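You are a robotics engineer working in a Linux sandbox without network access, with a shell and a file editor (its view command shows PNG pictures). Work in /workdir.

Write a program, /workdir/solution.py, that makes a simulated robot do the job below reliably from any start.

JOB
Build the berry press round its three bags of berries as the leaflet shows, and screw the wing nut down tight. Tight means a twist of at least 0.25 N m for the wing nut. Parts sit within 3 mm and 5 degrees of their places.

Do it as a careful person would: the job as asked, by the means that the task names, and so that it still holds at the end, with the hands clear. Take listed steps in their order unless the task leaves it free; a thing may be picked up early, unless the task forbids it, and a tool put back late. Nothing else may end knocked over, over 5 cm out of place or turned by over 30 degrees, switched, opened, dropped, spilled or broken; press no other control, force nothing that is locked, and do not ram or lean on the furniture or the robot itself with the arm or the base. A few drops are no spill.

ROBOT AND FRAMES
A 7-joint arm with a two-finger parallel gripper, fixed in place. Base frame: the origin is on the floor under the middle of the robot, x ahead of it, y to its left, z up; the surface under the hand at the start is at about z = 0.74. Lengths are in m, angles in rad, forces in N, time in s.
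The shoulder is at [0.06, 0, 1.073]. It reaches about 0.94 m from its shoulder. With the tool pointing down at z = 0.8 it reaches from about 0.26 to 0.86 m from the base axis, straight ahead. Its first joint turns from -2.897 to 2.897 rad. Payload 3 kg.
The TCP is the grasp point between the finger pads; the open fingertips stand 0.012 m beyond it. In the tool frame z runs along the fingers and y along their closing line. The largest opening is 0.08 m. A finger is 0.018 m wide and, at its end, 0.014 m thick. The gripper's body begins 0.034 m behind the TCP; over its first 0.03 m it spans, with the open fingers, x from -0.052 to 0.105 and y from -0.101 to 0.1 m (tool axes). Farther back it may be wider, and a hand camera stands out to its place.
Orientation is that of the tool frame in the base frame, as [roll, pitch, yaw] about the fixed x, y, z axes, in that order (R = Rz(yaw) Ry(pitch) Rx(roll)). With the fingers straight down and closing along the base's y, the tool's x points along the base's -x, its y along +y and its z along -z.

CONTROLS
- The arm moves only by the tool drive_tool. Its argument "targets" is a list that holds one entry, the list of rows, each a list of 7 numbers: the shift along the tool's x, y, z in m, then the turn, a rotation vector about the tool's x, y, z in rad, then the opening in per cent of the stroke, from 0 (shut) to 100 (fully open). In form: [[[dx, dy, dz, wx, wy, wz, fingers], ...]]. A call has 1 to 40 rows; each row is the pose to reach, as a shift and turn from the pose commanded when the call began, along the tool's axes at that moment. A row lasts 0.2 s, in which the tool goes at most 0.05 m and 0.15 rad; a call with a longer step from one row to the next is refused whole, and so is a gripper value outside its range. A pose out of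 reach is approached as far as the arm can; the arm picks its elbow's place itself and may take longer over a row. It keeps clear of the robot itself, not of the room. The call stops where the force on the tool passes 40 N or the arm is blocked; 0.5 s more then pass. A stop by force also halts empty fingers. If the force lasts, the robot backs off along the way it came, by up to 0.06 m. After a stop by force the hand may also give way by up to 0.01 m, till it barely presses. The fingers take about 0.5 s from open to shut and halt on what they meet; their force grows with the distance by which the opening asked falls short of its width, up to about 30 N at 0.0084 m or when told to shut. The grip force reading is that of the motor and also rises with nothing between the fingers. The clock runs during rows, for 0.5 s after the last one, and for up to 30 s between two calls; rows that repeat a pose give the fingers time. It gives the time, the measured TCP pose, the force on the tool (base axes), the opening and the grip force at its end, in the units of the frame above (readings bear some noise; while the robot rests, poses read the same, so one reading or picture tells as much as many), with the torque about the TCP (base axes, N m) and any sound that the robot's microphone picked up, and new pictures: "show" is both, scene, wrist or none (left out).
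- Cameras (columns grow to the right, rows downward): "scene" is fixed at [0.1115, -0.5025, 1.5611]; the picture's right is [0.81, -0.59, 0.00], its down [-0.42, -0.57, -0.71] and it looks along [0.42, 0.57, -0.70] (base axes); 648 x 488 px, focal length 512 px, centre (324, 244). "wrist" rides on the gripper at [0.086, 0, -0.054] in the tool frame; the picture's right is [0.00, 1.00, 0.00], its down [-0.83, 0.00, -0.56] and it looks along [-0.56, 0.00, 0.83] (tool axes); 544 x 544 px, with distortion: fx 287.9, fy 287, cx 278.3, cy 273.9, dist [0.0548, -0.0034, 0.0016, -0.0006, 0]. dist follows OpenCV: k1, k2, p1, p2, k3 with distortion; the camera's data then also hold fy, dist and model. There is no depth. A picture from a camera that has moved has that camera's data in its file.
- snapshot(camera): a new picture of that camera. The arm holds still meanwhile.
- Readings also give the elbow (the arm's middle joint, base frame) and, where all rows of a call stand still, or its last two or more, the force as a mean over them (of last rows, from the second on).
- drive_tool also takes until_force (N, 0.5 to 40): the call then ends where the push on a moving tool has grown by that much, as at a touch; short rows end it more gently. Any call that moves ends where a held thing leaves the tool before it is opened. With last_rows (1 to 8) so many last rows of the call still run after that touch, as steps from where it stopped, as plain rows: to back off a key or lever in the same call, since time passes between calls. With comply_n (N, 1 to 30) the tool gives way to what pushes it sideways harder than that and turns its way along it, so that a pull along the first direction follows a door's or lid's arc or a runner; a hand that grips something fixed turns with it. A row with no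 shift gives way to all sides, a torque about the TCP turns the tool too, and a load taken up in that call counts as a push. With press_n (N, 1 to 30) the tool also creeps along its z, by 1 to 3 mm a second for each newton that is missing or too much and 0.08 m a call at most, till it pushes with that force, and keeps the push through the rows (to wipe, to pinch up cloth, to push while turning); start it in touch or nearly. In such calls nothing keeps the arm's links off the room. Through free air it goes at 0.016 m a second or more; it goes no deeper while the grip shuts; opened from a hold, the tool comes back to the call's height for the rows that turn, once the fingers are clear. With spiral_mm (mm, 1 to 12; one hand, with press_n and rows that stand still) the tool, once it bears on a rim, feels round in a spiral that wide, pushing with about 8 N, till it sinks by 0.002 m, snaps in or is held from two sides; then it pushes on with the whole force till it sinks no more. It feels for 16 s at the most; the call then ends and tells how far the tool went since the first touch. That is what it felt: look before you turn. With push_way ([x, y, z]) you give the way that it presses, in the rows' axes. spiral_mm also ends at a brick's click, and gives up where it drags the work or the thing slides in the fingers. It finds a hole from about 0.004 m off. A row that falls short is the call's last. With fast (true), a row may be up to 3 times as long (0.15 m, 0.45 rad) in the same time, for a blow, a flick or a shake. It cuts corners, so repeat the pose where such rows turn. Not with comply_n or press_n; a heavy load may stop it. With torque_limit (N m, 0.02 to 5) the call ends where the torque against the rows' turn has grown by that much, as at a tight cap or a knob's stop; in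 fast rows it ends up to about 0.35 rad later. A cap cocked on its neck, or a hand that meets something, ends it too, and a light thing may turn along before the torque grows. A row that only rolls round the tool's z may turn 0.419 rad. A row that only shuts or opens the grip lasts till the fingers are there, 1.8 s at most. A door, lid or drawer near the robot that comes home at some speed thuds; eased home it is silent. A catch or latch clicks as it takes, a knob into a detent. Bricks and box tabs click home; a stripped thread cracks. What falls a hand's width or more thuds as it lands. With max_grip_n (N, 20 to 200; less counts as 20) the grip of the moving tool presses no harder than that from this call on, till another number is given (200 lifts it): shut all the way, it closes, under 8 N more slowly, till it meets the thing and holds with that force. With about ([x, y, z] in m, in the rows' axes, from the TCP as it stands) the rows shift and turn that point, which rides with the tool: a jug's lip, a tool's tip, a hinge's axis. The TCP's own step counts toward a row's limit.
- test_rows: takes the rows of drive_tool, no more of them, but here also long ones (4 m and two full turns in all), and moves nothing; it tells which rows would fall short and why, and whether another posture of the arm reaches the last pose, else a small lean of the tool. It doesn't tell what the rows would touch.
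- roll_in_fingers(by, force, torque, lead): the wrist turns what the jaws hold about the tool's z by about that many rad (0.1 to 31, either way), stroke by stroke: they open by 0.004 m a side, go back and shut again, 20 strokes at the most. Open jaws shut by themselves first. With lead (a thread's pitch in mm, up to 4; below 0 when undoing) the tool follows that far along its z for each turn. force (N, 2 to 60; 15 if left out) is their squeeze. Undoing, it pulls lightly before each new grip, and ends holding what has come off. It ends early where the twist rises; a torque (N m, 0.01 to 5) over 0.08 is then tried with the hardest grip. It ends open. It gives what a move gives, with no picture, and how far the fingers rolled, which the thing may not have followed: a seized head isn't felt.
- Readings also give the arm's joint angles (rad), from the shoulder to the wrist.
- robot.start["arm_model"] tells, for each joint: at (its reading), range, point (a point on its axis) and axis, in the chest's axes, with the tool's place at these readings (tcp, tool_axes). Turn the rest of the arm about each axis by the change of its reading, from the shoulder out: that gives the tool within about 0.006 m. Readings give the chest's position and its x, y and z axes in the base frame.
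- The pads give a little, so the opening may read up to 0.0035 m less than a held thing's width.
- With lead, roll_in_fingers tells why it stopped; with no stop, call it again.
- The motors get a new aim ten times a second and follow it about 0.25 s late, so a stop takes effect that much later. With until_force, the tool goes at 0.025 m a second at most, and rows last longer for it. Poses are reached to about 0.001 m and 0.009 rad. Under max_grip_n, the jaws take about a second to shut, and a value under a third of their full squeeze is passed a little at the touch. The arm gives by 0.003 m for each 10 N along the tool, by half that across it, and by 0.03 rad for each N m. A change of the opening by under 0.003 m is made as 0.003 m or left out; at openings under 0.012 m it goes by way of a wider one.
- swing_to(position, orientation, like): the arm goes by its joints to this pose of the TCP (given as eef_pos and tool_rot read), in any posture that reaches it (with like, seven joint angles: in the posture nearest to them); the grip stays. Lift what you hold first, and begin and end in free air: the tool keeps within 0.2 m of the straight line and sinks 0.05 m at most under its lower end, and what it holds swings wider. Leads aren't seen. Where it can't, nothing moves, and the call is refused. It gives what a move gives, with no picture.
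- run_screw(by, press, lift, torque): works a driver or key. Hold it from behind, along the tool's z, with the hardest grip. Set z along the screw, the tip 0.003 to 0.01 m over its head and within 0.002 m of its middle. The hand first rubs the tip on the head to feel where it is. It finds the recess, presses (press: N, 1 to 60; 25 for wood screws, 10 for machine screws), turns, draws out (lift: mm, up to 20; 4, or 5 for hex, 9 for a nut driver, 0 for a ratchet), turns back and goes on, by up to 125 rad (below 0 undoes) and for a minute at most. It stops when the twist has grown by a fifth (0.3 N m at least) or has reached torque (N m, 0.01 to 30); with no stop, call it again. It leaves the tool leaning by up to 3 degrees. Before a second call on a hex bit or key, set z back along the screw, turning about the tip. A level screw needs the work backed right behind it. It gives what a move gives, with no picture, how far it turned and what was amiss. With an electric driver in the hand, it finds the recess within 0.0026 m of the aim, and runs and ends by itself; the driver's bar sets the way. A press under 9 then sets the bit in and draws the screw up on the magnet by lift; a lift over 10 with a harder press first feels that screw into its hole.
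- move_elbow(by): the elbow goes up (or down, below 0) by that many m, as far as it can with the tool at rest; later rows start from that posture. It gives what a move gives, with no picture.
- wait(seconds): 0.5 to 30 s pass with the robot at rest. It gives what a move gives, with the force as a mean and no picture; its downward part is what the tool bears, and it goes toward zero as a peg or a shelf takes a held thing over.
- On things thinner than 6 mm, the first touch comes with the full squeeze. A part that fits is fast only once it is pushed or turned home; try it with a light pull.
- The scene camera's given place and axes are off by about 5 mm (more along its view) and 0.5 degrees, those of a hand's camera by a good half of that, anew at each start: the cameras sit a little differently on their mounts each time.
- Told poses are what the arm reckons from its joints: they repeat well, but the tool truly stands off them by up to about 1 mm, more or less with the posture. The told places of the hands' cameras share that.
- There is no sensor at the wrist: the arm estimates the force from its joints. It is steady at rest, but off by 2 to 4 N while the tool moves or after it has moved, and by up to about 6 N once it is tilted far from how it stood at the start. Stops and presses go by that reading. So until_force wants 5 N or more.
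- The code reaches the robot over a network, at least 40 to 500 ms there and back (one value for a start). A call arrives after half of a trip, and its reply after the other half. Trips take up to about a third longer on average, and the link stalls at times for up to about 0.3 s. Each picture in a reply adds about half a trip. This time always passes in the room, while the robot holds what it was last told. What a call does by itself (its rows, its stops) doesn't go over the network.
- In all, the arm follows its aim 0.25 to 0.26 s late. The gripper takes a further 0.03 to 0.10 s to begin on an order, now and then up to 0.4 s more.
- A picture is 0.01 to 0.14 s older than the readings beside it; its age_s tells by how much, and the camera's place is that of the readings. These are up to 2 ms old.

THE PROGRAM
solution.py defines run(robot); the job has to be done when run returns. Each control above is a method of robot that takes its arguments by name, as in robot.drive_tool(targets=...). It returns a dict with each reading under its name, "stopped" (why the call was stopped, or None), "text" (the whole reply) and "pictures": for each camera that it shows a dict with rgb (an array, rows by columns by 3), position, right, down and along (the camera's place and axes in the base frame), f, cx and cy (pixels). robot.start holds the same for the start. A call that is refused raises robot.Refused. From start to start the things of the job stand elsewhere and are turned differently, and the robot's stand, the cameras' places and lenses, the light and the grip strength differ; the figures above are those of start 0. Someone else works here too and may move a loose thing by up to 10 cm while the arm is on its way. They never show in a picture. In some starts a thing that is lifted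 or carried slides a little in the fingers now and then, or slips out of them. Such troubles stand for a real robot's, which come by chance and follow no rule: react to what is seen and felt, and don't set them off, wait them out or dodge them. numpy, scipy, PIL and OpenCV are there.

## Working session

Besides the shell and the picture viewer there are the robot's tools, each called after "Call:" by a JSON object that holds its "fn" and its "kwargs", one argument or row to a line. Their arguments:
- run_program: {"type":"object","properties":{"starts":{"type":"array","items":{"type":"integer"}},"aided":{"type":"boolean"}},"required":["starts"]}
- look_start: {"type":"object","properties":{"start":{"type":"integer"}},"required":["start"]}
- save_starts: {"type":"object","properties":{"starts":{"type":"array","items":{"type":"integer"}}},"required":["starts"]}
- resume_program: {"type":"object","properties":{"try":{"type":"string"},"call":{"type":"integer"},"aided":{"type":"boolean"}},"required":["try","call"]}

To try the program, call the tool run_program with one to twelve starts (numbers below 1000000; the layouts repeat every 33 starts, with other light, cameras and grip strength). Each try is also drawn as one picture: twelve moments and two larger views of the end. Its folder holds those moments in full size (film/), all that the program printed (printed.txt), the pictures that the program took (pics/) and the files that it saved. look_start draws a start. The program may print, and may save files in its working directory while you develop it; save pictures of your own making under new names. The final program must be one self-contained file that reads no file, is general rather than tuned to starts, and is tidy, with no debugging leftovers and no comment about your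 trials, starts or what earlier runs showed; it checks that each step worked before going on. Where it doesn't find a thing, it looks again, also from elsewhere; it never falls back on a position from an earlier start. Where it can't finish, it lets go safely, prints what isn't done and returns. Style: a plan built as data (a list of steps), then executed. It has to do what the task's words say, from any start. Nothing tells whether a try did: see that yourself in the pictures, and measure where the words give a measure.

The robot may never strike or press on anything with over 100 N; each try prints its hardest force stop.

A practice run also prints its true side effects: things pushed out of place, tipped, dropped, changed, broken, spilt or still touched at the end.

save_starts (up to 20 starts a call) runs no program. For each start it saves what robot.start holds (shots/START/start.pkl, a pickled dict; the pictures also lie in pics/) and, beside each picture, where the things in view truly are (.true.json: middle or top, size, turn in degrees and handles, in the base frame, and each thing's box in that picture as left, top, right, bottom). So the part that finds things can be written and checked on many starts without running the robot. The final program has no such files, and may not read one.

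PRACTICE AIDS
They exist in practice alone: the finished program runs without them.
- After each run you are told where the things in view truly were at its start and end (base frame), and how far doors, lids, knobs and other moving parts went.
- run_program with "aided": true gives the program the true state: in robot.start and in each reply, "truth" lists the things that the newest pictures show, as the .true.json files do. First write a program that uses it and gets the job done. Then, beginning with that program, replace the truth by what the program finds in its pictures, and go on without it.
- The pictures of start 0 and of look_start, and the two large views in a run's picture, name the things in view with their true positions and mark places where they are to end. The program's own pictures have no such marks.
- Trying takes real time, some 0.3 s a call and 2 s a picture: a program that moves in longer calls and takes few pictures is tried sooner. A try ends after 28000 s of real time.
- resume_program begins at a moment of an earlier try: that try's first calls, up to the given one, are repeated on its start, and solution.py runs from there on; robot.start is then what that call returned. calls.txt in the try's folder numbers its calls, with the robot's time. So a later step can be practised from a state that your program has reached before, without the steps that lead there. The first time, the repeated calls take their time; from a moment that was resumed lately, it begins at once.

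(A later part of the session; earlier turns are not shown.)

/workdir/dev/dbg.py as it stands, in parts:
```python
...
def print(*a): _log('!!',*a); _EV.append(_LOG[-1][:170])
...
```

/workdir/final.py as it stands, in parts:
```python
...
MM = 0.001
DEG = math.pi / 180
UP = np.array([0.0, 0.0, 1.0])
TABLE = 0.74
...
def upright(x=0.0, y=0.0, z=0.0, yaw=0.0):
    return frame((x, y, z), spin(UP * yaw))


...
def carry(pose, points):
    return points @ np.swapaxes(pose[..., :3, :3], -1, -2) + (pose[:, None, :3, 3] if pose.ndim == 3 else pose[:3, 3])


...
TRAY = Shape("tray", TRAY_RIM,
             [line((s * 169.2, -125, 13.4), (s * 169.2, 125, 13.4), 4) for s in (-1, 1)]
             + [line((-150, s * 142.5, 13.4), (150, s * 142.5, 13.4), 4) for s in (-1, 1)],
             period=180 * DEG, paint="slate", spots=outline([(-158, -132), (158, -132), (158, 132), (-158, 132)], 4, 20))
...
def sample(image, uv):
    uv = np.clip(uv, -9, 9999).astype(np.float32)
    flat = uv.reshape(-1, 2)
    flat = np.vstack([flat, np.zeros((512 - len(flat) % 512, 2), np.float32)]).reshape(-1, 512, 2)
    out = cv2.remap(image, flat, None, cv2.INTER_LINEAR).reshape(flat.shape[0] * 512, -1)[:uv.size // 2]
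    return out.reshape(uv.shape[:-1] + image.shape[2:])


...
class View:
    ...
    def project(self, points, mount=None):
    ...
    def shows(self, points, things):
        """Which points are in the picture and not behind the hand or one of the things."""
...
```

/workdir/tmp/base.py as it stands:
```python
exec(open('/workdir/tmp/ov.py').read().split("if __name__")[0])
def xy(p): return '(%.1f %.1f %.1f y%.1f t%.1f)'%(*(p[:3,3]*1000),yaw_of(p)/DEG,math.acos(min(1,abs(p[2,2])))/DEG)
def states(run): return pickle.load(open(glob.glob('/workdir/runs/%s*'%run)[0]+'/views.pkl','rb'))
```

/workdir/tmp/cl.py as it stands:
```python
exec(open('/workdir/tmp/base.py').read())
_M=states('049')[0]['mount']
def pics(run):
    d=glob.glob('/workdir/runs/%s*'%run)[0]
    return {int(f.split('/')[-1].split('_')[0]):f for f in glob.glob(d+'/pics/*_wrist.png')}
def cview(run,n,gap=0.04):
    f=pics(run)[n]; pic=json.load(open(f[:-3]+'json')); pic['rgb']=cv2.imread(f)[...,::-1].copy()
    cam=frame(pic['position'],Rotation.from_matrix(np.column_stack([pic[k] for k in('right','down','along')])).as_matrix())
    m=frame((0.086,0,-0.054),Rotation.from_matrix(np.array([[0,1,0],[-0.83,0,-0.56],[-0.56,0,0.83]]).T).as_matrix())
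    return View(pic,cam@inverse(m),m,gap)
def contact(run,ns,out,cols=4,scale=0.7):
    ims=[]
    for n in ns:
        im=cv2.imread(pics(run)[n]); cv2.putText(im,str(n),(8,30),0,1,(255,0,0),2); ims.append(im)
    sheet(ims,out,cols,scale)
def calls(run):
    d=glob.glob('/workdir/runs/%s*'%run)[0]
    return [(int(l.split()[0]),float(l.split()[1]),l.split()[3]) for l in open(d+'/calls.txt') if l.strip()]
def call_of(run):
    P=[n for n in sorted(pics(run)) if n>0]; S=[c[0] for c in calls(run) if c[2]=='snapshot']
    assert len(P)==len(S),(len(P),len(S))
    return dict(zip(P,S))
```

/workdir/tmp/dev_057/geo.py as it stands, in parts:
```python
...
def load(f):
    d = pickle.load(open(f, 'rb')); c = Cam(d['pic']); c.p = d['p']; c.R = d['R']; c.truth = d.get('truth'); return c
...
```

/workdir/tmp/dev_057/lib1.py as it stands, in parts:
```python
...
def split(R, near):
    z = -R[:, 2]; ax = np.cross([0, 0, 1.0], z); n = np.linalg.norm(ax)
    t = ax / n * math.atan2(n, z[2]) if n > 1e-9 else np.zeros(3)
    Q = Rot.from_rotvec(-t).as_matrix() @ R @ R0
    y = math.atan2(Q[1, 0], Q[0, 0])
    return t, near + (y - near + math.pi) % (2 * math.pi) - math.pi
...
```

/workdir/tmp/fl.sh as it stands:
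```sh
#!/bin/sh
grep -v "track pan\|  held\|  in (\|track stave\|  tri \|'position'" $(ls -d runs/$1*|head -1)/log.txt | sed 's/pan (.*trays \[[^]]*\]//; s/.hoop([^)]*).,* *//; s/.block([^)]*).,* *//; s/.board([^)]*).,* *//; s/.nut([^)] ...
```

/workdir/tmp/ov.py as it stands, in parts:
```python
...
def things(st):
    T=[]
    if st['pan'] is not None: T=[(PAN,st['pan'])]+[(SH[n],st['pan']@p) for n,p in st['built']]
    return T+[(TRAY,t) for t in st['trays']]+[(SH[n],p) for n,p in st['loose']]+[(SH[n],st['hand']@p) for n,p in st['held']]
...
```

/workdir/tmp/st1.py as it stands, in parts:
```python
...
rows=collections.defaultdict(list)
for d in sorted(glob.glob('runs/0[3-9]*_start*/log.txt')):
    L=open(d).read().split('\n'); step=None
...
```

Call:
{"fn": "run_program", "kwargs": {
  "starts": [161,162,163,164,165,166,167,168,169,170,171,172]
}}

```text
start 161: the program ran to its end; ended at 880 s after 459 calls; force stops 0; side effects: none; picture: runs/063_start161/film.png
truly, at the start (base frame, m): berry press pan middle [0.59, 0.122, 0.837], turned -90.0 degrees; muslin berry bag middle [0.682, 0.512, 0.783], turned -86.0 degrees; muslin berry bag middle [0.688, 0.422, 0.783], turned -86.0 degrees; muslin berry bag middle [0.694, 0.332, 0.783], turned -86.0 degrees; press stave middle [0.502, 0.51, 0.801], turned -86.0 degrees; press stave middle [0.505, 0.46, 0.801], turned -86.0 degrees; press stave middle [0.508, 0.411, 0.801], turned -86.0 degrees; press stave middle [0.511, 0.361, 0.801], turned -86.0 degrees; press stave middle [0.515, 0.311, 0.801], turned -86.0 degrees; press stave middle [0.586, 0.516, 0.801], turned -86.0 degrees; press stave middle [0.59, 0.466, 0.801], turned -86.0 degrees; press stave middle [0.593,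 0.416, 0.801], turned -86.0 degrees; press stave middle [0.596, 0.366, 0.801], turned -86.0 degrees; press stave middle [0.599, 0.316, 0.801], turned -86.0 degrees; basket hoop middle [0.647, -0.186, 0.754], turned -96.0 degrees; pressing board middle [0.493, -0.141, 0.758], turned -96.0 degrees
truly, at the end (base frame, m): berry press pan middle [0.59, 0.122, 0.837], turned -90.0 degrees; muslin berry bag middle [0.588, 0.091, 0.815], turned 14.0 degrees; muslin berry bag middle [0.587, 0.152, 0.815], turned 34.0 degrees; press stave middle [0.661, 0.163, 0.833], turned -144.0 degrees; press stave middle [0.662, 0.081, 0.833], turned -36.0 degrees; press stave middle [0.584, 0.055, 0.833], turned -108.0 degrees; press stave middle [0.549, 0.081, 0.833], turned -144.0 degrees; press stave middle [0.535, 0.122, 0.833], turned -180.0 degrees; press stave middle [0.549, 0.162, 0.834], turned -36.0 degrees; press stave middle [0.583, 0.188, 0.833], turned -72.0 degrees; press stave middle [0.626, 0.189, 0.833], turned -107.0 degrees; press stave middle [0.675, 0.123, 0.833], turned 0.0 degrees; press stave middle [0.627, 0.056, 0.833], turned -72.0 degrees; basket hoop middle [0.605, 0.122, 0.884], turned -96.0 degrees; pressing board middle [0.605, 0.123, 0.868], turned -90.0 degrees; pressing block middle [0.606, 0.122, 0.897], turned -95.0 degrees
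[459 880s] !! The press is built and the wing nut is tight.
cpu 44

start 162: the program ran to its end; ended at 807 s after 461 calls; force stops 0; side effects: none; picture: runs/063_start162/film.png
truly, at the start (base frame, m): berry press pan middle [0.603, 0.106, 0.837], turned 177.0 degrees; muslin berry bag middle [0.68, 0.516, 0.783], turned -83.0 degrees; muslin berry bag middle [0.691, 0.427, 0.783], turned -83.0 degrees; muslin berry bag middle [0.703, 0.338, 0.783], turned -83.0 degrees; press stave middle [0.5, 0.504, 0.801], turned -83.0 degrees; press stave middle [0.506, 0.454, 0.801], turned -83.0 degrees; press stave middle [0.513, 0.404, 0.801], turned -83.0 degrees; press stave middle [0.519, 0.355, 0.801], turned -83.0 degrees; press stave middle [0.525, 0.305, 0.801], turned -83.0 degrees; press stave middle [0.584, 0.514, 0.801], turned -83.0 degrees; press stave middle [0.591, 0.465, 0.801], turned -83.0 degrees; press stave middle [0.597, 0.415, 0.801], turned -83.0 degrees; press stave middle [0.603, 0.366, 0.801], turned -83.0 degrees; press stave middle [0.61, 0.316, 0.801], turned -83.0 degrees; basket hoop middle [0.655, -0.188, 0.754], turned -92.0 degrees; pressing board middle [0.496, -0.165, 0.758], turned -92.0 degrees
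truly, at the end (base frame, m): berry press pan middle [0.603, 0.106, 0.837], turned 177.0 degrees; muslin berry bag middle [0.601, 0.056, 0.815], turned 34.0 degrees; press stave middle [0.641, 0.033, 0.833], turned -57.0 degrees; press stave middle [0.56, 0.039, 0.834], turned -129.0 degrees; press stave middle [0.537, 0.116, 0.833], turned -21.0 degrees; press stave middle [0.564, 0.15, 0.833], turned -57.0 degrees; press stave middle [0.606, 0.161, 0.833], turned -93.0 degrees; press stave middle [0.646, 0.146, 0.833], turned -129.0 degrees; press stave middle [0.67, 0.109, 0.833], turned -165.0 degrees; press stave middle [0.668, 0.067, 0.833], turned -21.0 degrees; press stave middle [0.599, 0.021, 0.833], turned -93.0 degrees; press stave middle [0.535, 0.073, 0.833], turned -165.0 degrees; basket hoop middle [0.602, 0.092, 0.884], turned -94.0 degrees; pressing board middle [0.603, 0.092, 0.868], turned -2.0 degrees; pressing block middle [0.603, 0.091, 0.897], turned -95.0 degrees; thrust washer middle [0.603, 0.092, 0.915], turned -95.0 degrees
[461 807s] !! The press is built and the wing nut is tight.
cpu 44

start 163: the program ran to its end; ended at 1026 s after 490 calls; force stops 0; side effects: none; picture: runs/063_start163/film.png
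truly, at the start (base frame, m): berry press pan middle [0.594, 0.152, 0.837], turned -91.0 degrees; muslin berry bag middle [0.704, 0.54, 0.783], turned -94.0 degrees; muslin berry bag middle [0.698, 0.451, 0.783], turned -94.0 degrees; muslin berry bag middle [0.691, 0.361, 0.783], turned -94.0 degrees; press stave middle [0.525, 0.563, 0.801], turned -94.0 degrees; press stave middle [0.522, 0.513, 0.801], turned -94.0 degrees; press stave middle [0.518, 0.463, 0.801], turned -94.0 degrees; press stave middle [0.515, 0.414, 0.801], turned -94.0 degrees; press stave middle [0.511, 0.364, 0.801], turned -94.0 degrees; press stave middle [0.61, 0.557, 0.801], turned -94.0 degrees; press stave middle [0.606, 0.507, 0.801], turned -94.0 degrees; press stave middle [0.603, 0.457, 0.801], turned -94.0 degrees; press stave middle [0.599, 0.408, 0.801], turned -94.0 degrees; press stave middle [0.596, 0.358, 0.801], turned -94.0 degrees; basket hoop middle [0.621, -0.095, 0.754], turned -87.0 degrees; pressing board middle [0.46, -0.087, 0.758], turned -87.0 degrees
truly, at the end (base frame, m): berry press pan middle [0.594, 0.152, 0.837], turned -91.0 degrees; muslin berry bag middle [0.592, 0.183, 0.815], turned -24.0 degrees; press stave middle [0.631, 0.218, 0.833], turned -109.0 degrees; press stave middle [0.679, 0.151, 0.833], turned 179.0 degrees; press stave middle [0.552, 0.111, 0.833], turned -145.0 degrees; press stave middle [0.539, 0.152, 0.833], turned 179.0 degrees; press stave middle [0.553, 0.194, 0.833], turned 143.0 degrees; press stave middle [0.588, 0.219, 0.833], turned -72.0 degrees; press stave middle [0.666, 0.193, 0.833], turned -145.0 degrees; press stave middle [0.663, 0.112, 0.834], turned -37.0 degrees; press stave middle [0.586, 0.086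, 0.833], turned -109.0 degrees; basket hoop middle [0.609, 0.153, 0.884], turned -86.0 degrees; pressing board middle [0.609, 0.153, 0.868], turned -90.0 degrees; pressing block middle [0.609, 0.153, 0.897], turned -87.0 degrees; thrust washer middle [0.609, 0.152, 0.915], turned -87.0 degrees; wing nut middle [0.609, 0.152, 0.934], turned 125.0 degrees
[490 1026s] !! The press is built and the wing nut is tight.
cpu 344

start 164: the program ran to its end; ended at 841 s after 504 calls; force stops 0; side effects: none; picture: runs/063_start164/film.png
truly, at the start (base frame, m): berry press pan middle [0.575, 0.19, 0.837], turned -90.0 degrees; muslin berry bag middle [0.689, 0.559, 0.783], turned -87.0 degrees; muslin berry bag middle [0.693, 0.469, 0.783], turned -87.0 degrees; muslin berry bag middle [0.697, 0.379, 0.783], turned -87.0 degrees; press stave middle [0.508, 0.56, 0.801], turned -87.0 degrees; press stave middle [0.511, 0.51, 0.801], turned -87.0 degrees; press stave middle [0.513, 0.46, 0.801], turned -87.0 degrees; press stave middle [0.516, 0.41, 0.801], turned -87.0 degrees; press stave middle [0.518, 0.36, 0.801], turned -87.0 degrees; press stave middle [0.593, 0.564, 0.801], turned -87.0 degrees; press stave middle [0.596, 0.514, 0.801], turned -87.0 degrees; press stave middle [0.598, 0.464, 0.801], turned -87.0 degrees; press stave middle [0.601, 0.415, 0.801], turned -87.0 degrees; press stave middle [0.603, 0.365, 0.801], turned -87.0 degrees; basket hoop middle [0.626, -0.126, 0.754], turned -93.0 degrees; pressing board middle [0.467, -0.101, 0.758], turned -93.0 degrees
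truly, at the end (base frame, m): berry press pan middle [0.575, 0.19, 0.837], turned -90.0 degrees; muslin berry bag middle [0.572, 0.16, 0.815], turned -107.0 degrees; muslin berry bag middle [0.572, 0.22, 0.815], turned 53.0 degrees; press stave middle [0.612, 0.256, 0.833], turned -108.0 degrees; press stave middle [0.66, 0.19, 0.833], turned 0.0 degrees; press stave middle [0.569, 0.123, 0.833], turned -108.0 degrees; press stave middle [0.534, 0.149, 0.833], turned -144.0 degrees; press stave middle [0.521, 0.189, 0.833], turned -180.0 degrees; press stave middle [0.534, 0.231, 0.833], turned -36.0 degrees; press stave middle [0.569, 0.256, 0.833], turned -72.0 degrees; press stave middle [0.647, 0.231, 0.833], turned -144.0 degrees; press stave middle [0.647, 0.15, 0.834], turned -36.0 degrees; press stave middle [0.613, 0.124, 0.833], turned -72.0 degrees; basket hoop middle [0.591, 0.189, 0.884], turned -93.0 degrees; pressing board middle [0.591, 0.19, 0.868], turned -90.0 degrees; pressing block middle [0.59, 0.19, 0.897], turned -93.0 degrees
[504 841s] !! The press is built and the wing nut is tight.
cpu 42

start 165: the program ran to its end; ended at 830 s after 475 calls; force stops 0; side effects: none; picture: runs/063_start165/film.png
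truly, at the start (base frame, m): berry press pan middle [0.601, 0.091, 0.837], turned -85.0 degrees; muslin berry bag middle [0.737, 0.487, 0.783], turned -95.0 degrees; muslin berry bag middle [0.729, 0.397, 0.783], turned -95.0 degrees; muslin berry bag middle [0.722, 0.307, 0.783], turned -95.0 degrees; press stave middle [0.558, 0.511, 0.801], turned -95.0 degrees; press stave middle [0.554, 0.461, 0.801], turned -95.0 degrees; press stave middle [0.55, 0.411, 0.801], turned -95.0 degrees; press stave middle [0.546, 0.361, 0.801], turned -95.0 degrees; press stave middle [0.542, 0.312, 0.801], turned -95.0 degrees; press stave middle [0.643, 0.504, 0.801], turned -95.0 degrees; press stave middle [0.639, 0.454, 0.801], turned -95.0 degrees; press stave middle [0.635, 0.404, 0.801], turned -95.0 degrees; press stave middle [0.631, 0.355, 0.801], turned -95.0 degrees; press stave middle [0.627, 0.305, 0.801], turned -95.0 degrees; basket hoop middle [0.694, -0.197, 0.754], turned -91.0 degrees; pressing board middle [0.534, -0.179, 0.758], turned -91.0 degrees
truly, at the end (base frame, m): berry press pan middle [0.601, 0.091, 0.837], turned -85.0 degrees; muslin berry bag middle [0.597, 0.119, 0.815], turned 31.0 degrees; press stave middle [0.632, 0.16, 0.833], turned -103.0 degrees; press stave middle [0.686, 0.098, 0.833], turned -175.0 degrees; press stave middle [0.601, 0.024, 0.833], turned -103.0 degrees; press stave middle [0.564, 0.046, 0.833], turned -139.0 degrees; press stave middle [0.547, 0.086, 0.833], turned -175.0 degrees; press stave middle [0.557, 0.128, 0.833], turned -30.0 degrees; press stave middle [0.589, 0.156, 0.833], turned -67.0 degrees; press stave middle [0.669, 0.137, 0.833], turned -139.0 degrees; press stave middle [0.676, 0.056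, 0.833], turned -31.0 degrees; press stave middle [0.644, 0.027, 0.833], turned 113.0 degrees; basket hoop middle [0.618, 0.092, 0.883], turned -96.0 degrees; pressing board middle [0.618, 0.092, 0.868], turned -85.0 degrees; pressing block middle [0.617, 0.092, 0.897], turned -96.0 degrees; thrust washer middle [0.616, 0.093, 0.915], turned -96.0 degrees
[475 830s] !! The press is built and the wing nut is tight.
cpu 43

start 166: the program ran to its end; ended at 999 s after 508 calls; force stops 0; side effects: none; picture: runs/063_start166/film.png
truly, at the start (base frame, m): berry press pan middle [0.526, 0.17, 0.837], turned 98.0 degrees; muslin berry bag middle [0.699, 0.552, 0.783], turned -89.0 degrees; muslin berry bag middle [0.7, 0.462, 0.783], turned -89.0 degrees; muslin berry bag middle [0.702, 0.372, 0.783], turned -89.0 degrees; press stave middle [0.519, 0.56, 0.801], turned -89.0 degrees; press stave middle [0.52, 0.51, 0.801], turned -89.0 degrees; press stave middle [0.52, 0.46, 0.801], turned -89.0 degrees; press stave middle [0.521, 0.41, 0.801], turned -89.0 degrees; press stave middle [0.522, 0.36, 0.801], turned -89.0 degrees; press stave middle [0.604, 0.561, 0.801], turned -89.0 degrees; press stave middle [0.605, 0.511, 0.801], turned -89.0 degrees; press stave middle [0.605, 0.461, 0.801], turned -89.0 degrees; press stave middle [0.606, 0.411, 0.801], turned -89.0 degrees; press stave middle [0.607, 0.361, 0.801], turned -89.0 degrees; basket hoop middle [0.648, -0.102, 0.754], turned -88.0 degrees; pressing board middle [0.487, -0.091, 0.758], turned -88.0 degrees
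truly, at the end (base frame, m): berry press pan middle [0.527, 0.17, 0.837], turned 98.0 degrees; muslin berry bag middle [0.524, 0.2, 0.815], turned 159.0 degrees; muslin berry bag middle [0.534, 0.14, 0.815], turned 49.0 degrees; press stave middle [0.5, 0.099, 0.833], turned -100.0 degrees; press stave middle [0.443, 0.158, 0.833], turned 8.0 degrees; press stave middle [0.524, 0.236, 0.833], turned -100.0 degrees; press stave middle [0.562, 0.216, 0.833], turned -136.0 degrees; press stave middle [0.581, 0.177, 0.833], turned -172.0 degrees; press stave middle [0.574, 0.135, 0.833], turned 152.0 degrees; press stave middle [0.543, 0.105, 0.833], turned 116.0 degrees; press stave middle [0.461, 0.119, 0.833], turned -136.0 degrees; press stave middle [0.452, 0.199, 0.834], turned -28.0 degrees; press stave middle [0.481, 0.231, 0.833], turned -64.0 degrees; basket hoop middle [0.513, 0.168, 0.884], turned -88.0 degrees; pressing board middle [0.512, 0.168, 0.868], turned -82.0 degrees; pressing block middle [0.512, 0.168, 0.897], turned -90.0 degrees
[508 999s] !! The press is built and the wing nut is tight.
cpu 44

start 167: the program ran to its end; ended at 917 s after 498 calls; force stops 0; side effects: none; picture: runs/063_start167/film.png
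truly, at the start (base frame, m): berry press pan middle [0.595, 0.222, 0.837], turned -98.0 degrees; muslin berry bag middle [0.682, 0.624, 0.783], turned -84.0 degrees; muslin berry bag middle [0.691, 0.534, 0.783], turned -84.0 degrees; muslin berry bag middle [0.7, 0.444, 0.783], turned -84.0 degrees; press stave middle [0.502, 0.615, 0.801], turned -84.0 degrees; press stave middle [0.507, 0.566, 0.801], turned -84.0 degrees; press stave middle [0.512, 0.516, 0.801], turned -84.0 degrees; press stave middle [0.517, 0.466, 0.801], turned -84.0 degrees; press stave middle [0.522, 0.416, 0.801], turned -84.0 degrees; press stave middle [0.586, 0.624, 0.801], turned -84.0 degrees; press stave middle [0.591, 0.574, 0.801], turned -84.0 degrees; press stave middle [0.596, 0.524, 0.801], turned -84.0 degrees; press stave middle [0.601, 0.475, 0.801], turned -84.0 degrees; press stave middle [0.606, 0.425, 0.801], turned -84.0 degrees; basket hoop middle [0.651, -0.103, 0.754], turned -99.0 degrees; pressing board middle [0.496, -0.061, 0.758], turned -99.0 degrees
truly, at the end (base frame, m): berry press pan middle [0.595, 0.222, 0.837], turned -98.0 degrees; muslin berry bag middle [0.589, 0.193, 0.815], turned -112.0 degrees; press stave middle [0.641, 0.283, 0.833], turned -115.0 degrees; press stave middle [0.679, 0.211, 0.833], turned -8.0 degrees; press stave middle [0.58, 0.157, 0.833], turned -116.0 degrees; press stave middle [0.549, 0.187, 0.833], turned -152.0 degrees; press stave middle [0.541, 0.23, 0.833], turned 172.0 degrees; press stave middle [0.561, 0.267, 0.834], turned 136.0 degrees; press stave middle [0.598, 0.289, 0.833], turned -80.0 degrees; press stave middle [0.672, 0.253, 0.833], turned -152.0 degrees; press stave middle [0.661, 0.172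, 0.833], turned -44.0 degrees; press stave middle [0.623, 0.152, 0.833], turned -79.0 degrees; basket hoop middle [0.611, 0.22, 0.884], turned -98.0 degrees; pressing board middle [0.611, 0.221, 0.868], turned -97.0 degrees; pressing block middle [0.611, 0.221, 0.897], turned -96.0 degrees; thrust washer middle [0.611, 0.221, 0.915], turned -96.0 degrees
[218 416s] !! stand stave 7 in its socket: the stave slipped out of the fingers
[498 917s] !! The press is built and the wing nut is tight.
cpu 55

start 168: the program ran to its end; ended at 948 s after 476 calls; force stops 0; side effects: none; picture: runs/063_start168/film.png
truly, at the start (base frame, m): berry press pan middle [0.598, 0.248, 0.837], turned 70.0 degrees; muslin berry bag middle [0.67, 0.66, 0.783], turned -85.0 degrees; muslin berry bag middle [0.678, 0.57, 0.783], turned -85.0 degrees; muslin berry bag middle [0.686, 0.481, 0.783], turned -85.0 degrees; press stave middle [0.49, 0.654, 0.801], turned -85.0 degrees; press stave middle [0.495, 0.604, 0.801], turned -85.0 degrees; press stave middle [0.499, 0.554, 0.801], turned -85.0 degrees; press stave middle [0.503, 0.504, 0.801], turned -85.0 degrees; press stave middle [0.508, 0.455, 0.801], turned -85.0 degrees; press stave middle [0.575, 0.661, 0.801], turned -85.0 degrees; press stave middle [0.579, 0.612, 0.801], turned -85.0 degrees; press stave middle [0.584, 0.562, 0.801], turned -85.0 degrees; press stave middle [0.588, 0.512, 0.801], turned -85.0 degrees; press stave middle [0.593, 0.462, 0.801], turned -85.0 degrees; basket hoop middle [0.63, -0.027, 0.754], turned -93.0 degrees; pressing board middle [0.471, -0.003, 0.758], turned -93.0 degrees
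truly, at the end (base frame, m): berry press pan middle [0.598, 0.248, 0.837], turned 70.0 degrees; muslin berry bag middle [0.551, 0.265, 0.815], turned -85.0 degrees; press stave middle [0.542, 0.198, 0.833], turned -128.0 degrees; press stave middle [0.518, 0.277, 0.833], turned -20.0 degrees; press stave middle [0.586, 0.323, 0.833], turned -92.0 degrees; press stave middle [0.651, 0.273, 0.833], turned -164.0 degrees; press stave middle [0.65, 0.23, 0.833], turned -20.0 degrees; press stave middle [0.624, 0.196, 0.833], turned 124.0 degrees; press stave middle [0.582, 0.184, 0.833], turned -91.0 degrees; press stave middle [0.517, 0.234, 0.833], turned -164.0 degrees; press stave middle [0.546, 0.31, 0.834], turned -56.0 degrees; press stave middle [0.627, 0.309, 0.833], turned -128.0 degrees; basket hoop middle [0.584, 0.254, 0.884], turned -92.0 degrees; pressing board middle [0.585, 0.253, 0.868], turned -110.0 degrees; pressing block middle [0.584, 0.254, 0.897], turned -93.0 degrees; thrust washer middle [0.584, 0.254, 0.915], turned -93.0 degrees
[476 948s] !! The press is built and the wing nut is tight.
cpu 55

start 169: the program ran to its end; ended at 857 s after 451 calls; force stops 0; side effects: none; picture: runs/063_start169/film.png
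truly, at the start (base frame, m): berry press pan middle [0.585, 0.15, 0.837], turned -97.0 degrees; muslin berry bag middle [0.688, 0.556, 0.783], turned -85.0 degrees; muslin berry bag middle [0.695, 0.466, 0.783], turned -85.0 degrees; muslin berry bag middle [0.702, 0.376, 0.783], turned -85.0 degrees; press stave middle [0.508, 0.551, 0.801], turned -85.0 degrees; press stave middle [0.512, 0.501, 0.801], turned -85.0 degrees; press stave middle [0.516, 0.452, 0.801], turned -85.0 degrees; press stave middle [0.52, 0.402, 0.801], turned -85.0 degrees; press stave middle [0.524, 0.352, 0.801], turned -85.0 degrees; press stave middle [0.593, 0.558, 0.801], turned -85.0 degrees; press stave middle [0.597, 0.508, 0.801], turned -85.0 degrees; press stave middle [0.601, 0.458, 0.801], turned -85.0 degrees; press stave middle [0.605, 0.408, 0.801], turned -85.0 degrees; press stave middle [0.609, 0.359, 0.801], turned -85.0 degrees; basket hoop middle [0.638, -0.118, 0.754], turned -94.0 degrees; pressing board middle [0.48, -0.09, 0.758], turned -94.0 degrees
truly, at the end (base frame, m): berry press pan middle [0.585, 0.15, 0.837], turned -97.0 degrees; muslin berry bag middle [0.586, 0.181, 0.815], turned 38.0 degrees; press stave middle [0.63, 0.211, 0.833], turned -115.0 degrees; press stave middle [0.651, 0.101, 0.833], turned -43.0 degrees; press stave middle [0.571, 0.085, 0.833], turned -115.0 degrees; press stave middle [0.539, 0.114, 0.833], turned -151.0 degrees; press stave middle [0.531, 0.157, 0.833], turned 173.0 degrees; press stave middle [0.55, 0.195, 0.834], turned -43.0 degrees; press stave middle [0.587, 0.217, 0.833], turned -79.0 degrees; press stave middle [0.662, 0.182, 0.833], turned -151.0 degrees; press stave middle [0.67, 0.14, 0.833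], turned -7.0 degrees; press stave middle [0.614, 0.08, 0.833], turned -79.0 degrees; basket hoop middle [0.6, 0.147, 0.884], turned -91.0 degrees; pressing board middle [0.6, 0.148, 0.868], turned -97.0 degrees; pressing block middle [0.601, 0.148, 0.897], turned -91.0 degrees; thrust washer middle [0.6, 0.148, 0.915], turned -91.0 degrees
[451 856s] !! The press is built and the wing nut is tight.
cpu 43

start 170: the program ran to its end; ended at 900 s after 503 calls; force stops 0; side effects: none; picture: runs/063_start170/film.png
truly, at the start (base frame, m): berry press pan middle [0.59, 0.202, 0.837], turned 101.0 degrees; muslin berry bag middle [0.751, 0.581, 0.783], turned -90.0 degrees; muslin berry bag middle [0.751, 0.491, 0.783], turned -90.0 degrees; muslin berry bag middle [0.75, 0.401, 0.783], turned -90.0 degrees; press stave middle [0.571, 0.592, 0.801], turned -90.0 degrees; press stave middle [0.571, 0.542, 0.801], turned -90.0 degrees; press stave middle [0.571, 0.492, 0.801], turned -90.0 degrees; press stave middle [0.57, 0.442, 0.801], turned -90.0 degrees; press stave middle [0.57, 0.392, 0.801], turned -90.0 degrees; press stave middle [0.656, 0.591, 0.801], turned -90.0 degrees; press stave middle [0.656, 0.541, 0.801], turned -90.0 degrees; press stave middle [0.656, 0.491, 0.801], turned -90.0 degrees; press stave middle [0.655, 0.441, 0.801], turned -90.0 degrees; press stave middle [0.655, 0.391, 0.801], turned -90.0 degrees; basket hoop middle [0.7, -0.082, 0.754], turned -84.0 degrees; pressing board middle [0.539, -0.081, 0.758], turned -84.0 degrees
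truly, at the end (base frame, m): berry press pan middle [0.59, 0.202, 0.837], turned 101.0 degrees; muslin berry bag middle [0.541, 0.192, 0.815], turned -69.0 degrees; press stave middle [0.568, 0.129, 0.833], turned -97.0 degrees; press stave middle [0.507, 0.185, 0.833], turned -169.0 degrees; press stave middle [0.542, 0.26, 0.833], turned -61.0 degrees; press stave middle [0.623, 0.25, 0.833], turned -133.0 degrees; press stave middle [0.644, 0.212, 0.833], turned -169.0 degrees; press stave middle [0.639, 0.17, 0.833], turned 155.0 degrees; press stave middle [0.608, 0.139, 0.834], turned -61.0 degrees; press stave middle [0.528, 0.148, 0.833], turned -133.0 degrees; press stave middle [0.513, 0.229, 0.833], turned -25.0 degrees; press stave middle [0.584, 0.268, 0.833], turned -97.0 degrees; basket hoop middle [0.575, 0.199, 0.884], turned -82.0 degrees; pressing board middle [0.575, 0.2, 0.868], turned -78.0 degrees; pressing block middle [0.575, 0.199, 0.897], turned -83.0 degrees; thrust washer middle [0.575, 0.199, 0.915], turned -74.0 degrees
[503 900s] !! The press is built and the wing nut is tight.
cpu 55

start 171: the program ran to its end; ended at 978 s after 531 calls; force stops 0; side effects: none; picture: runs/063_start171/film.png
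truly, at the start (base frame, m): berry press pan middle [0.541, 0.258, 0.837], turned -84.0 degrees; muslin berry bag middle [0.706, 0.627, 0.783], turned -89.0 degrees; muslin berry bag middle [0.707, 0.537, 0.783], turned -89.0 degrees; muslin berry bag middle [0.708, 0.447, 0.783], turned -89.0 degrees; press stave middle [0.526, 0.635, 0.801], turned -89.0 degrees; press stave middle [0.527, 0.585, 0.801], turned -89.0 degrees; press stave middle [0.527, 0.535, 0.801], turned -89.0 degrees; press stave middle [0.528, 0.485, 0.801], turned -89.0 degrees; press stave middle [0.528, 0.435, 0.801], turned -89.0 degrees; press stave middle [0.611, 0.636, 0.801], turned -89.0 degrees; press stave middle [0.612, 0.586, 0.801], turned -89.0 degrees; press stave middle [0.612, 0.536, 0.801], turned -89.0 degrees; press stave middle [0.613, 0.486, 0.801], turned -89.0 degrees; press stave middle [0.613, 0.436, 0.801], turned -89.0 degrees; basket hoop middle [0.67, -0.01, 0.754], turned -92.0 degrees; pressing board middle [0.511, 0.012, 0.758], turned -92.0 degrees
truly, at the end (base frame, m): berry press pan middle [0.541, 0.258, 0.837], turned -84.0 degrees; muslin berry bag middle [0.542, 0.229, 0.815], turned -105.0 degrees; press stave middle [0.571, 0.328, 0.833], turned -102.0 degrees; press stave middle [0.625, 0.267, 0.833], turned 6.0 degrees; press stave middle [0.584, 0.196, 0.833], turned -66.0 degrees; press stave middle [0.503, 0.213, 0.833], turned -138.0 degrees; press stave middle [0.486, 0.253, 0.833], turned -174.0 degrees; press stave middle [0.496, 0.295, 0.833], turned 150.0 degrees; press stave middle [0.528, 0.323, 0.833], turned -66.0 degrees; press stave middle [0.608, 0.306, 0.833], turned -138.0 degrees; press stave middle [0.616, 0.224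, 0.833], turned 151.0 degrees; press stave middle [0.541, 0.191, 0.833], turned -102.0 degrees; basket hoop middle [0.555, 0.259, 0.883], turned -96.0 degrees; pressing board middle [0.556, 0.261, 0.868], turned -85.0 degrees; pressing block middle [0.556, 0.26, 0.897], turned -97.0 degrees; thrust washer middle [0.555, 0.259, 0.915], turned -97.0 degrees
[531 978s] !! The press is built and the wing nut is tight.
cpu 99

start 172: the program ran to its end; ended at 922 s after 514 calls; force stops 0; side effects: none; picture: runs/063_start172/film.png
truly, at the start (base frame, m): berry press pan middle [0.59, 0.156, 0.837], turned -100.0 degrees; muslin berry bag middle [0.691, 0.541, 0.783], turned -95.0 degrees; muslin berry bag middle [0.682, 0.451, 0.783], turned -95.0 degrees; muslin berry bag middle [0.674, 0.362, 0.783], turned -95.0 degrees; press stave middle [0.512, 0.567, 0.801], turned -95.0 degrees; press stave middle [0.508, 0.518, 0.801], turned -95.0 degrees; press stave middle [0.503, 0.468, 0.801], turned -95.0 degrees; press stave middle [0.498, 0.418, 0.801], turned -95.0 degrees; press stave middle [0.494, 0.368, 0.801], turned -95.0 degrees; press stave middle [0.597, 0.559, 0.801], turned -95.0 degrees; press stave middle [0.592, 0.51, 0.801], turned -95.0 degrees; press stave middle [0.588, 0.46, 0.801], turned -95.0 degrees; press stave middle [0.583, 0.41, 0.801], turned -95.0 degrees; press stave middle [0.578, 0.36, 0.801], turned -95.0 degrees; basket hoop middle [0.668, -0.105, 0.754], turned -90.0 degrees; pressing board middle [0.508, -0.088, 0.758], turned -90.0 degrees
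truly, at the end (base frame, m): berry press pan middle [0.59, 0.156, 0.837], turned -100.0 degrees; muslin berry bag middle [0.582, 0.126, 0.815], turned -125.0 degrees; muslin berry bag middle [0.592, 0.187, 0.815], turned -25.0 degrees; press stave middle [0.637, 0.215, 0.833], turned -118.0 degrees; press stave middle [0.674, 0.142, 0.833], turned -10.0 degrees; press stave middle [0.615, 0.085, 0.833], turned -82.0 degrees; press stave middle [0.542, 0.123, 0.833], turned -154.0 degrees; press stave middle [0.536, 0.165, 0.833], turned 170.0 degrees; press stave middle [0.556, 0.203, 0.833], turned -46.0 degrees; press stave middle [0.595, 0.223, 0.833], turned -82.0 degrees; press stave middle [0.667, 0.184, 0.833], turned -154.0 degrees; press stave middle [0.653, 0.105, 0.834], turned -46.0 degrees; press stave middle [0.573, 0.092, 0.833], turned -118.0 degrees; basket hoop middle [0.604, 0.153, 0.884], turned -92.0 degrees; pressing board middle [0.605, 0.154, 0.868], turned -100.0 degrees; pressing block middle [0.605, 0.153, 0.897], turned -89.0 degrees
[320 578s] !! lay the board on the bags: the board slipped out of the fingers
[328 590s] !! lay the board on the bags: the board slipped out of the fingers
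[373 678s] !! put the washer on the block: the washer slipped out of the fingers
[514 922s] !! The press is built and the wing nut is tight.
cpu 46
```

```bash
cd /workdir && export OMP_NUM_THREADS=1; cp -r dev tmp/dev_063; for s in 163 171; do grep -h "stock\|find_pan\|slide" runs/063_start$s/log.txt | sed 's/trays.*\] \[/ [/' | sed "s/stave([^)]*)/S/g; s/[', ]\+/ /g" | cut -c1-260; done; sed "s/runs\/0\[3-9\]\*/runs\/063*/" tmp/st1.py > tmp/st1b.py; python tmp/st1b.py; grep -h "twist" runs/063*/log.txt | awk '{print $4,$NF}' | tr '\n' ' '
```

```text
[6 13s] stock False pan (607.7 152.2 740.0 y179.3 t0.2) [ hoop(620 -94 744) board(460 -86 744) S S S S bag(690 361 744) ]
[22 76s] stock True pan (607.7 152.2 740.0 y179.3 t0.2) [ hoop(620 -94 744) washer(549 -238 752) block(634 -231 744) S board(460 -86 744) S S S nut(464 -223 744) S S S S S S bag(703 539 744) bag(696 450 744) bag(690 361 744) ]
[6 14s] stock True pan (555.3 262.6 740.0 y-174.3 t0.1) [ hoop(671 -7 744) block(674 -144 744) washer(589 -145 744) board(513 14 744) S S bag(705 540 744) bag(706 451 744) bag(704 630 744) nut(504 -121 744) S S S S S S S S ]
[25 74s] slide (600.6 536.1 740.0 y0.5 t0.0) -0.08499999999999999
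[31 88s] stock False pan (555.6 259.6 740.0 y-174.5 t0.0) [ hoop(671 -10 744) washer(588 -147 744) block(673 -147 744) board(510 12 744) S S S nut(503 -125 744) S bag(631 536 744) S S bag(632 625 744) S S bag(631 446 744) S ]
[47 125s] stock True pan (555.6 259.6 740.0 y-174.5 t0.0) [ hoop(670 -9 744) washer(591 -146 744) block(673 -147 744) S board(511 12 744) S S nut(503 -125 744) S S bag(632 447 744) S S bag(630 536 744) S bag(631 625 744) S S ]
[337 645s] slide (522.2 535.7 740.0 y0.2 t0.0) 0.07041697659203972
bag 36 z pct [-0.2  0.2  1.1  1.9  2.   2.1] off pct [0.5 0.9 1.3 1.5 1.6 1.6] touch 0.42
stave 120 z pct [ 5.5  6.4  7.4  8.6  9.2 10. ] off pct [0.4 0.7 1.4 2.  2.5 2.7] touch 0.0
hoop 12 z pct [4.6 5.4 6.  6.9 7.  7. ] off pct [0.2 0.7 0.9 0.9 0.9 0.9] touch 0.67
board 12 z pct [-0.2  0.   0.2  0.5  0.6  0.6] off pct [0.3 0.5 0.7 1.2 1.3 1.4] touch 0.58
block 12 z pct [-0.3  0.1  0.3  0.5  0.7  0.8] off pct [0.3 0.7 1.  1.  1.  1. ] touch 0.33
washer 12 z pct [3.  3.2 4.  4.7 5.  5.1] off pct [0.4 0.7 1.  1.  1.  1. ] touch 0.0
nut 12 z pct [ 9.5  9.6 10.3 10.8 10.9 10.9] off pct [0.1 0.4 0.5 0.7 0.7 0.7] touch 1.0

True 0.71] True 1.11] True 0.7] True 0.73] True 0.83] True 0.71] True 0.72] True 0.75] True 0.92] True 0.79] True 0.79] True 1.02] 
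```

```bash
cd /workdir && export OMP_NUM_THREADS=1 && grep -h "stock" runs/063_start163/log.txt | cut -c1-200; cat tmp/ov.py | head -50; python tmp/ov.py 063_start163 tmp/o.png 2r 4r 6r 8r
```

```text
[6 13s] stock False pan (607.7 152.2 740.0 y179.3 t0.2) trays [] ['hoop(620 -94 744)', 'board(460 -86 744)', 'stave(595 357 744)', 'stave(513 414 744)', 'stave(510 363 744)', 'stave(598 407 744)', 'ba
[22 76s] stock True pan (607.7 152.2 740.0 y179.3 t0.2) trays [] ['hoop(620 -94 744)', 'washer(549 -238 752)', 'block(634 -231 744)', 'stave(513 413 744)', 'board(460 -86 744)', 'stave(517 463 744)', 
# ov.py run out n1 n2 ... : overlays of the job's belief on pictures
import sys,glob,pickle,json
sys.path.insert(0,'/workdir')
exec(open('/workdir/final.py').read())
SH={p.shape.name:p.shape for p in PARTS}; SH.update({p.shape.name+str(i):p.shape for i,p in enumerate(FALLEN+(LAID_OUT,TOPPLED,LAID_BLOCK,LAID_NUT,*ON_SIDE,ON_WINGS,*AWKWARD))})
def load(run,n):
    d=glob.glob('/workdir/runs/%s*'%run)[0]
    V=pickle.load(open(d+'/views.pkl','rb')); pics=sorted(glob.glob(d+'/pics/*_wrist.png'),key=lambda f:int(f.split('/')[-1].split('_')[0]))
    off=len(pics)-len(V); i=[v['n'] for v in V].index(n); st=V[i]; f=pics[i+off]
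    pic=json.load(open(f[:-3]+'json')); pic['rgb']=cv2.imread(f)[...,::-1].copy()
    return View(pic,st['hand'],st['mount'],st['gap']),st
def things(st):
    T=[]
    if st['pan'] is not None: T=[(PAN,st['pan'])]+[(SH[n],st['pan']@p) for n,p in st['built']]
    return T+[(TRAY,t) for t in st['trays']]+[(SH[n],p) for n,p in st['loose']]+[(SH[n],st['hand']@p) for n,p in st['held']]
def draw(v,T,k=2,col=(0,255,0),im=None,others=None):
    if im is None: im=cv2.resize(v.rgb[...,::-1],None,fx=k,fy=k,interpolation=cv2.INTER_CUBIC)
    for i,(s,p) in enumerate(T):
        e=v.edges(s,p,T[:i]+T[i+1:] if others is None else others)
        for u in v.project(carry(p,e[:,:3])): cv2.circle(im,tuple(np.round((u+.5)*k-.5).astype(int)),1,col,-1)
    return im
def sheet(ims,out,cols=2,scale=1.0):
    while len(ims)%cols: ims.append(ims[0]*0)
    im=np.vstack([np.hstack(ims[i:i+cols]) for i in range(0,len(ims),cols)])
    cv2.imwrite(out,cv2.resize(im,None,fx=scale,fy=scale,interpolation=cv2.INTER_AREA))
if __name__=='__main__':
    ims=[]
    for n in sys.argv[3:]:
        raw=n.endswith('r'); v,st=load(sys.argv[1],int(n.rstrip('r'))); im=draw(v,[] if raw else things(st)); cv2.putText(im,n,(10,40),0,1.3,(255,0,0),3); ims.append(im)
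    sheet(ims,sys.argv[2],2 if len(ims)<5 else 3,0.7 if len(ims)<5 else 0.5)
```

View /workdir/tmp/o.png

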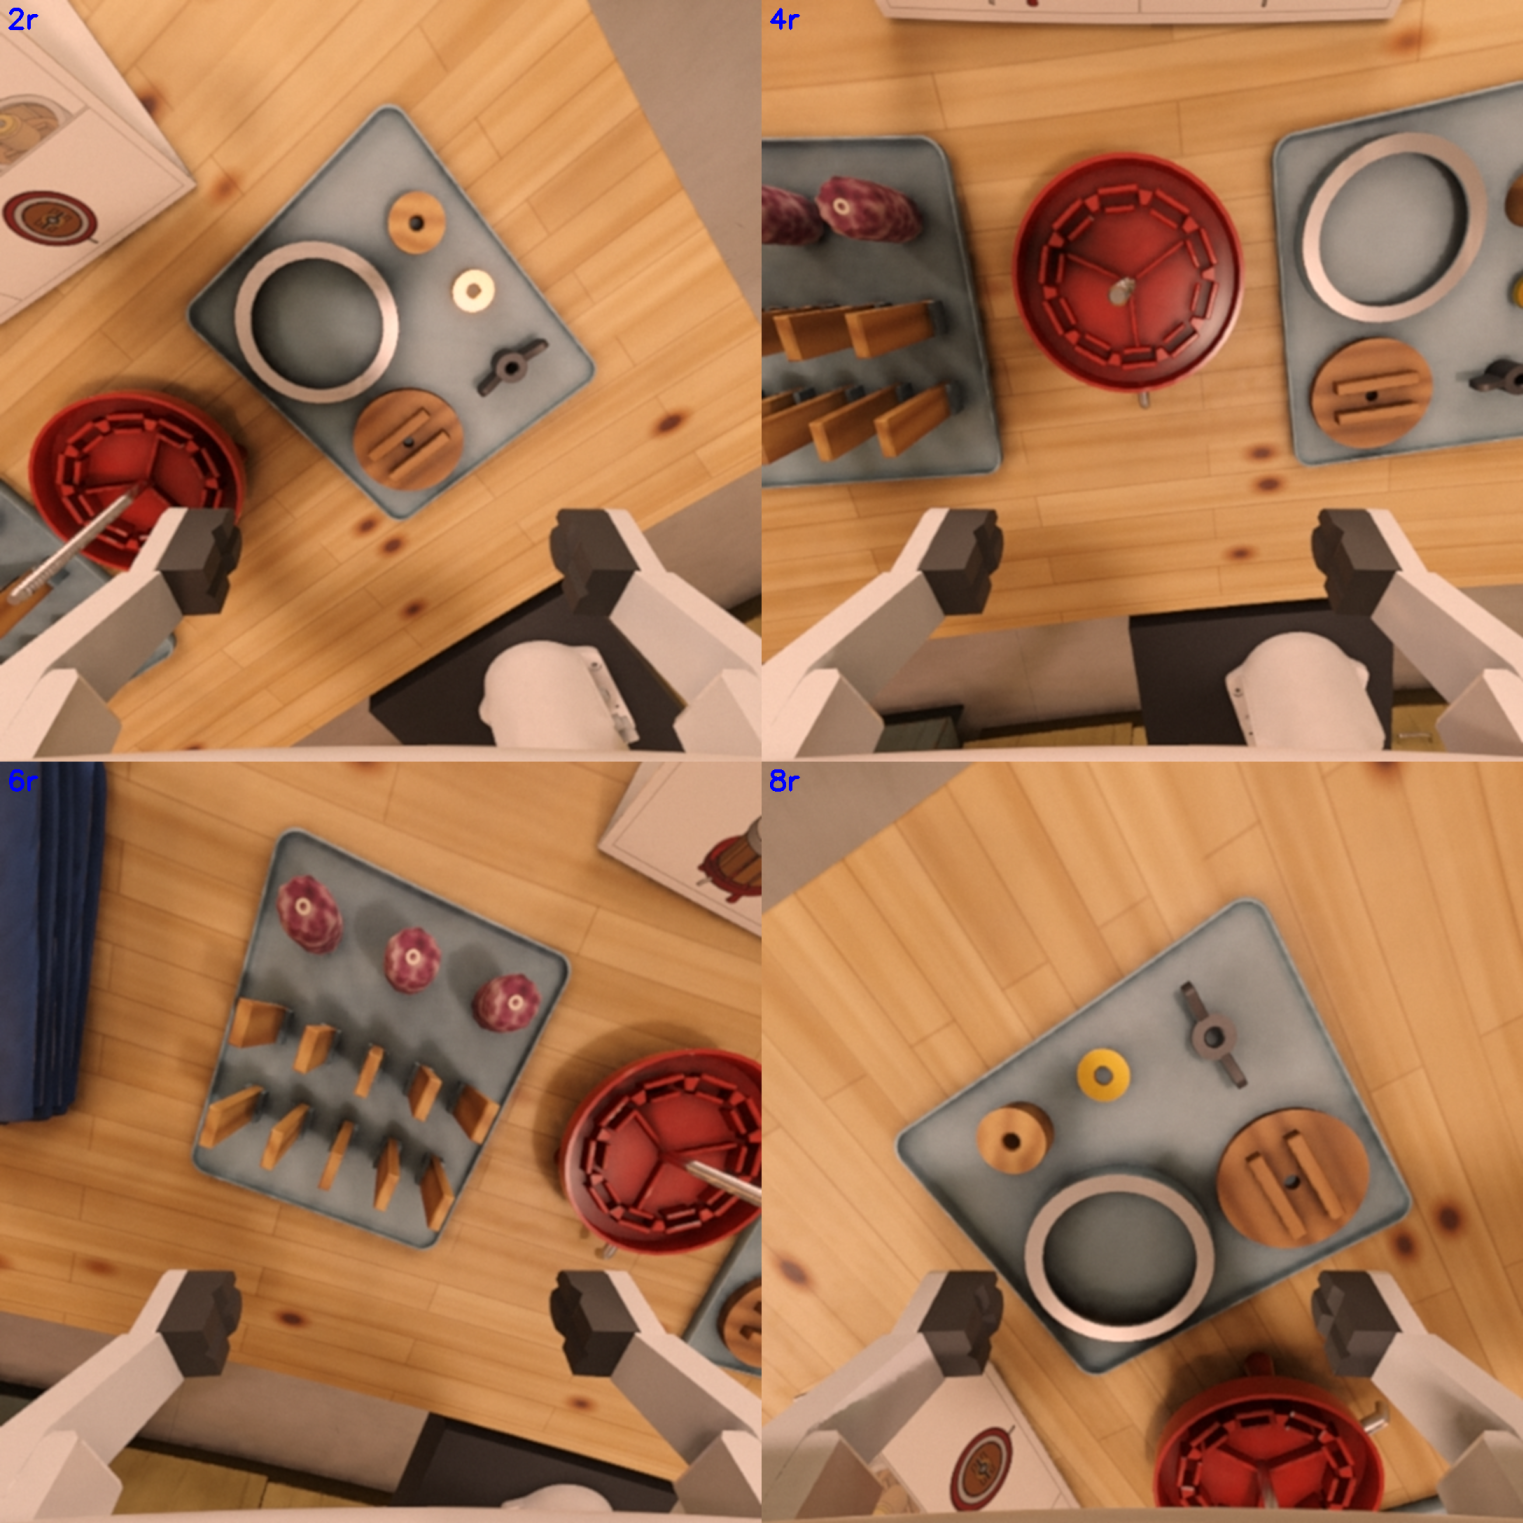

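```bash
cd /workdir && export OMP_NUM_THREADS=1 && cat > tmp/col.py <<'E'
exec(open('/workdir/tmp/cl.py').read())
seen={}
for d in sorted(glob.glob('runs/0[2-6]*_start*/views.pkl')):
    run=d.split('/')[1]; s=int(run.split('start')[1])
    try: V=pickle.load(open(d,'rb'))
    except Exception: continue
    if len(V)>12 and V[0]['n']==2 and V[0]['pan'] is None: seen[s]=run
out={}
for s,run in sorted(seen.items()):
    V=states(run); st=next((v for v in V if len(v['loose'])>=17),None)
    if st is None: continue
    try: T=things(st)
    except KeyError: continue
    if s==163: T+=[(TRAY,upright(.595,.452,TABLE,-4*DEG))]
    rec={}
    ims=[]
    for n in (2,4,6):
        try: v,_=load(run,n)
        except Exception: continue
        ims.append(v.rgb)
        for i,(sh,p) in enumerate(T):
            if sh.paint:
                sp=carry(p,sh.spots+0.2*MM*UP); sp=sp[v.shows(sp,T)]
                if len(sp)>8:
                    r,g,b=sample(v.tone,v.project(sp)).T
                    rec.setdefault(sh.name,[]).append(np.column_stack([r-g,b-g,np.minimum(r,b)]))
    f=pics(run); 
    out[s]=(rec,ims,cv2.imread(f[min(f)])[...,::-1] if min(f)==0 else None)
pickle.dump(out,open('tmp/col.pkl','wb')); print(len(out),sum(o[2] is not None for o in out.values()))
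E
python tmp/col.py; ls runs/063_start163/pics | head -4; ls shots | head -40 | tr '\n' ' '
```

```text
84 84
000_scene.json
000_scene.png
000_wrist.json
000_wrist.png
0 1 10 11 12 13 14 15 16 17 18 19 2 20 21 22 23 24 25 26 27 28 29 3 30 31 32 4 5 6 7 8 9 
```

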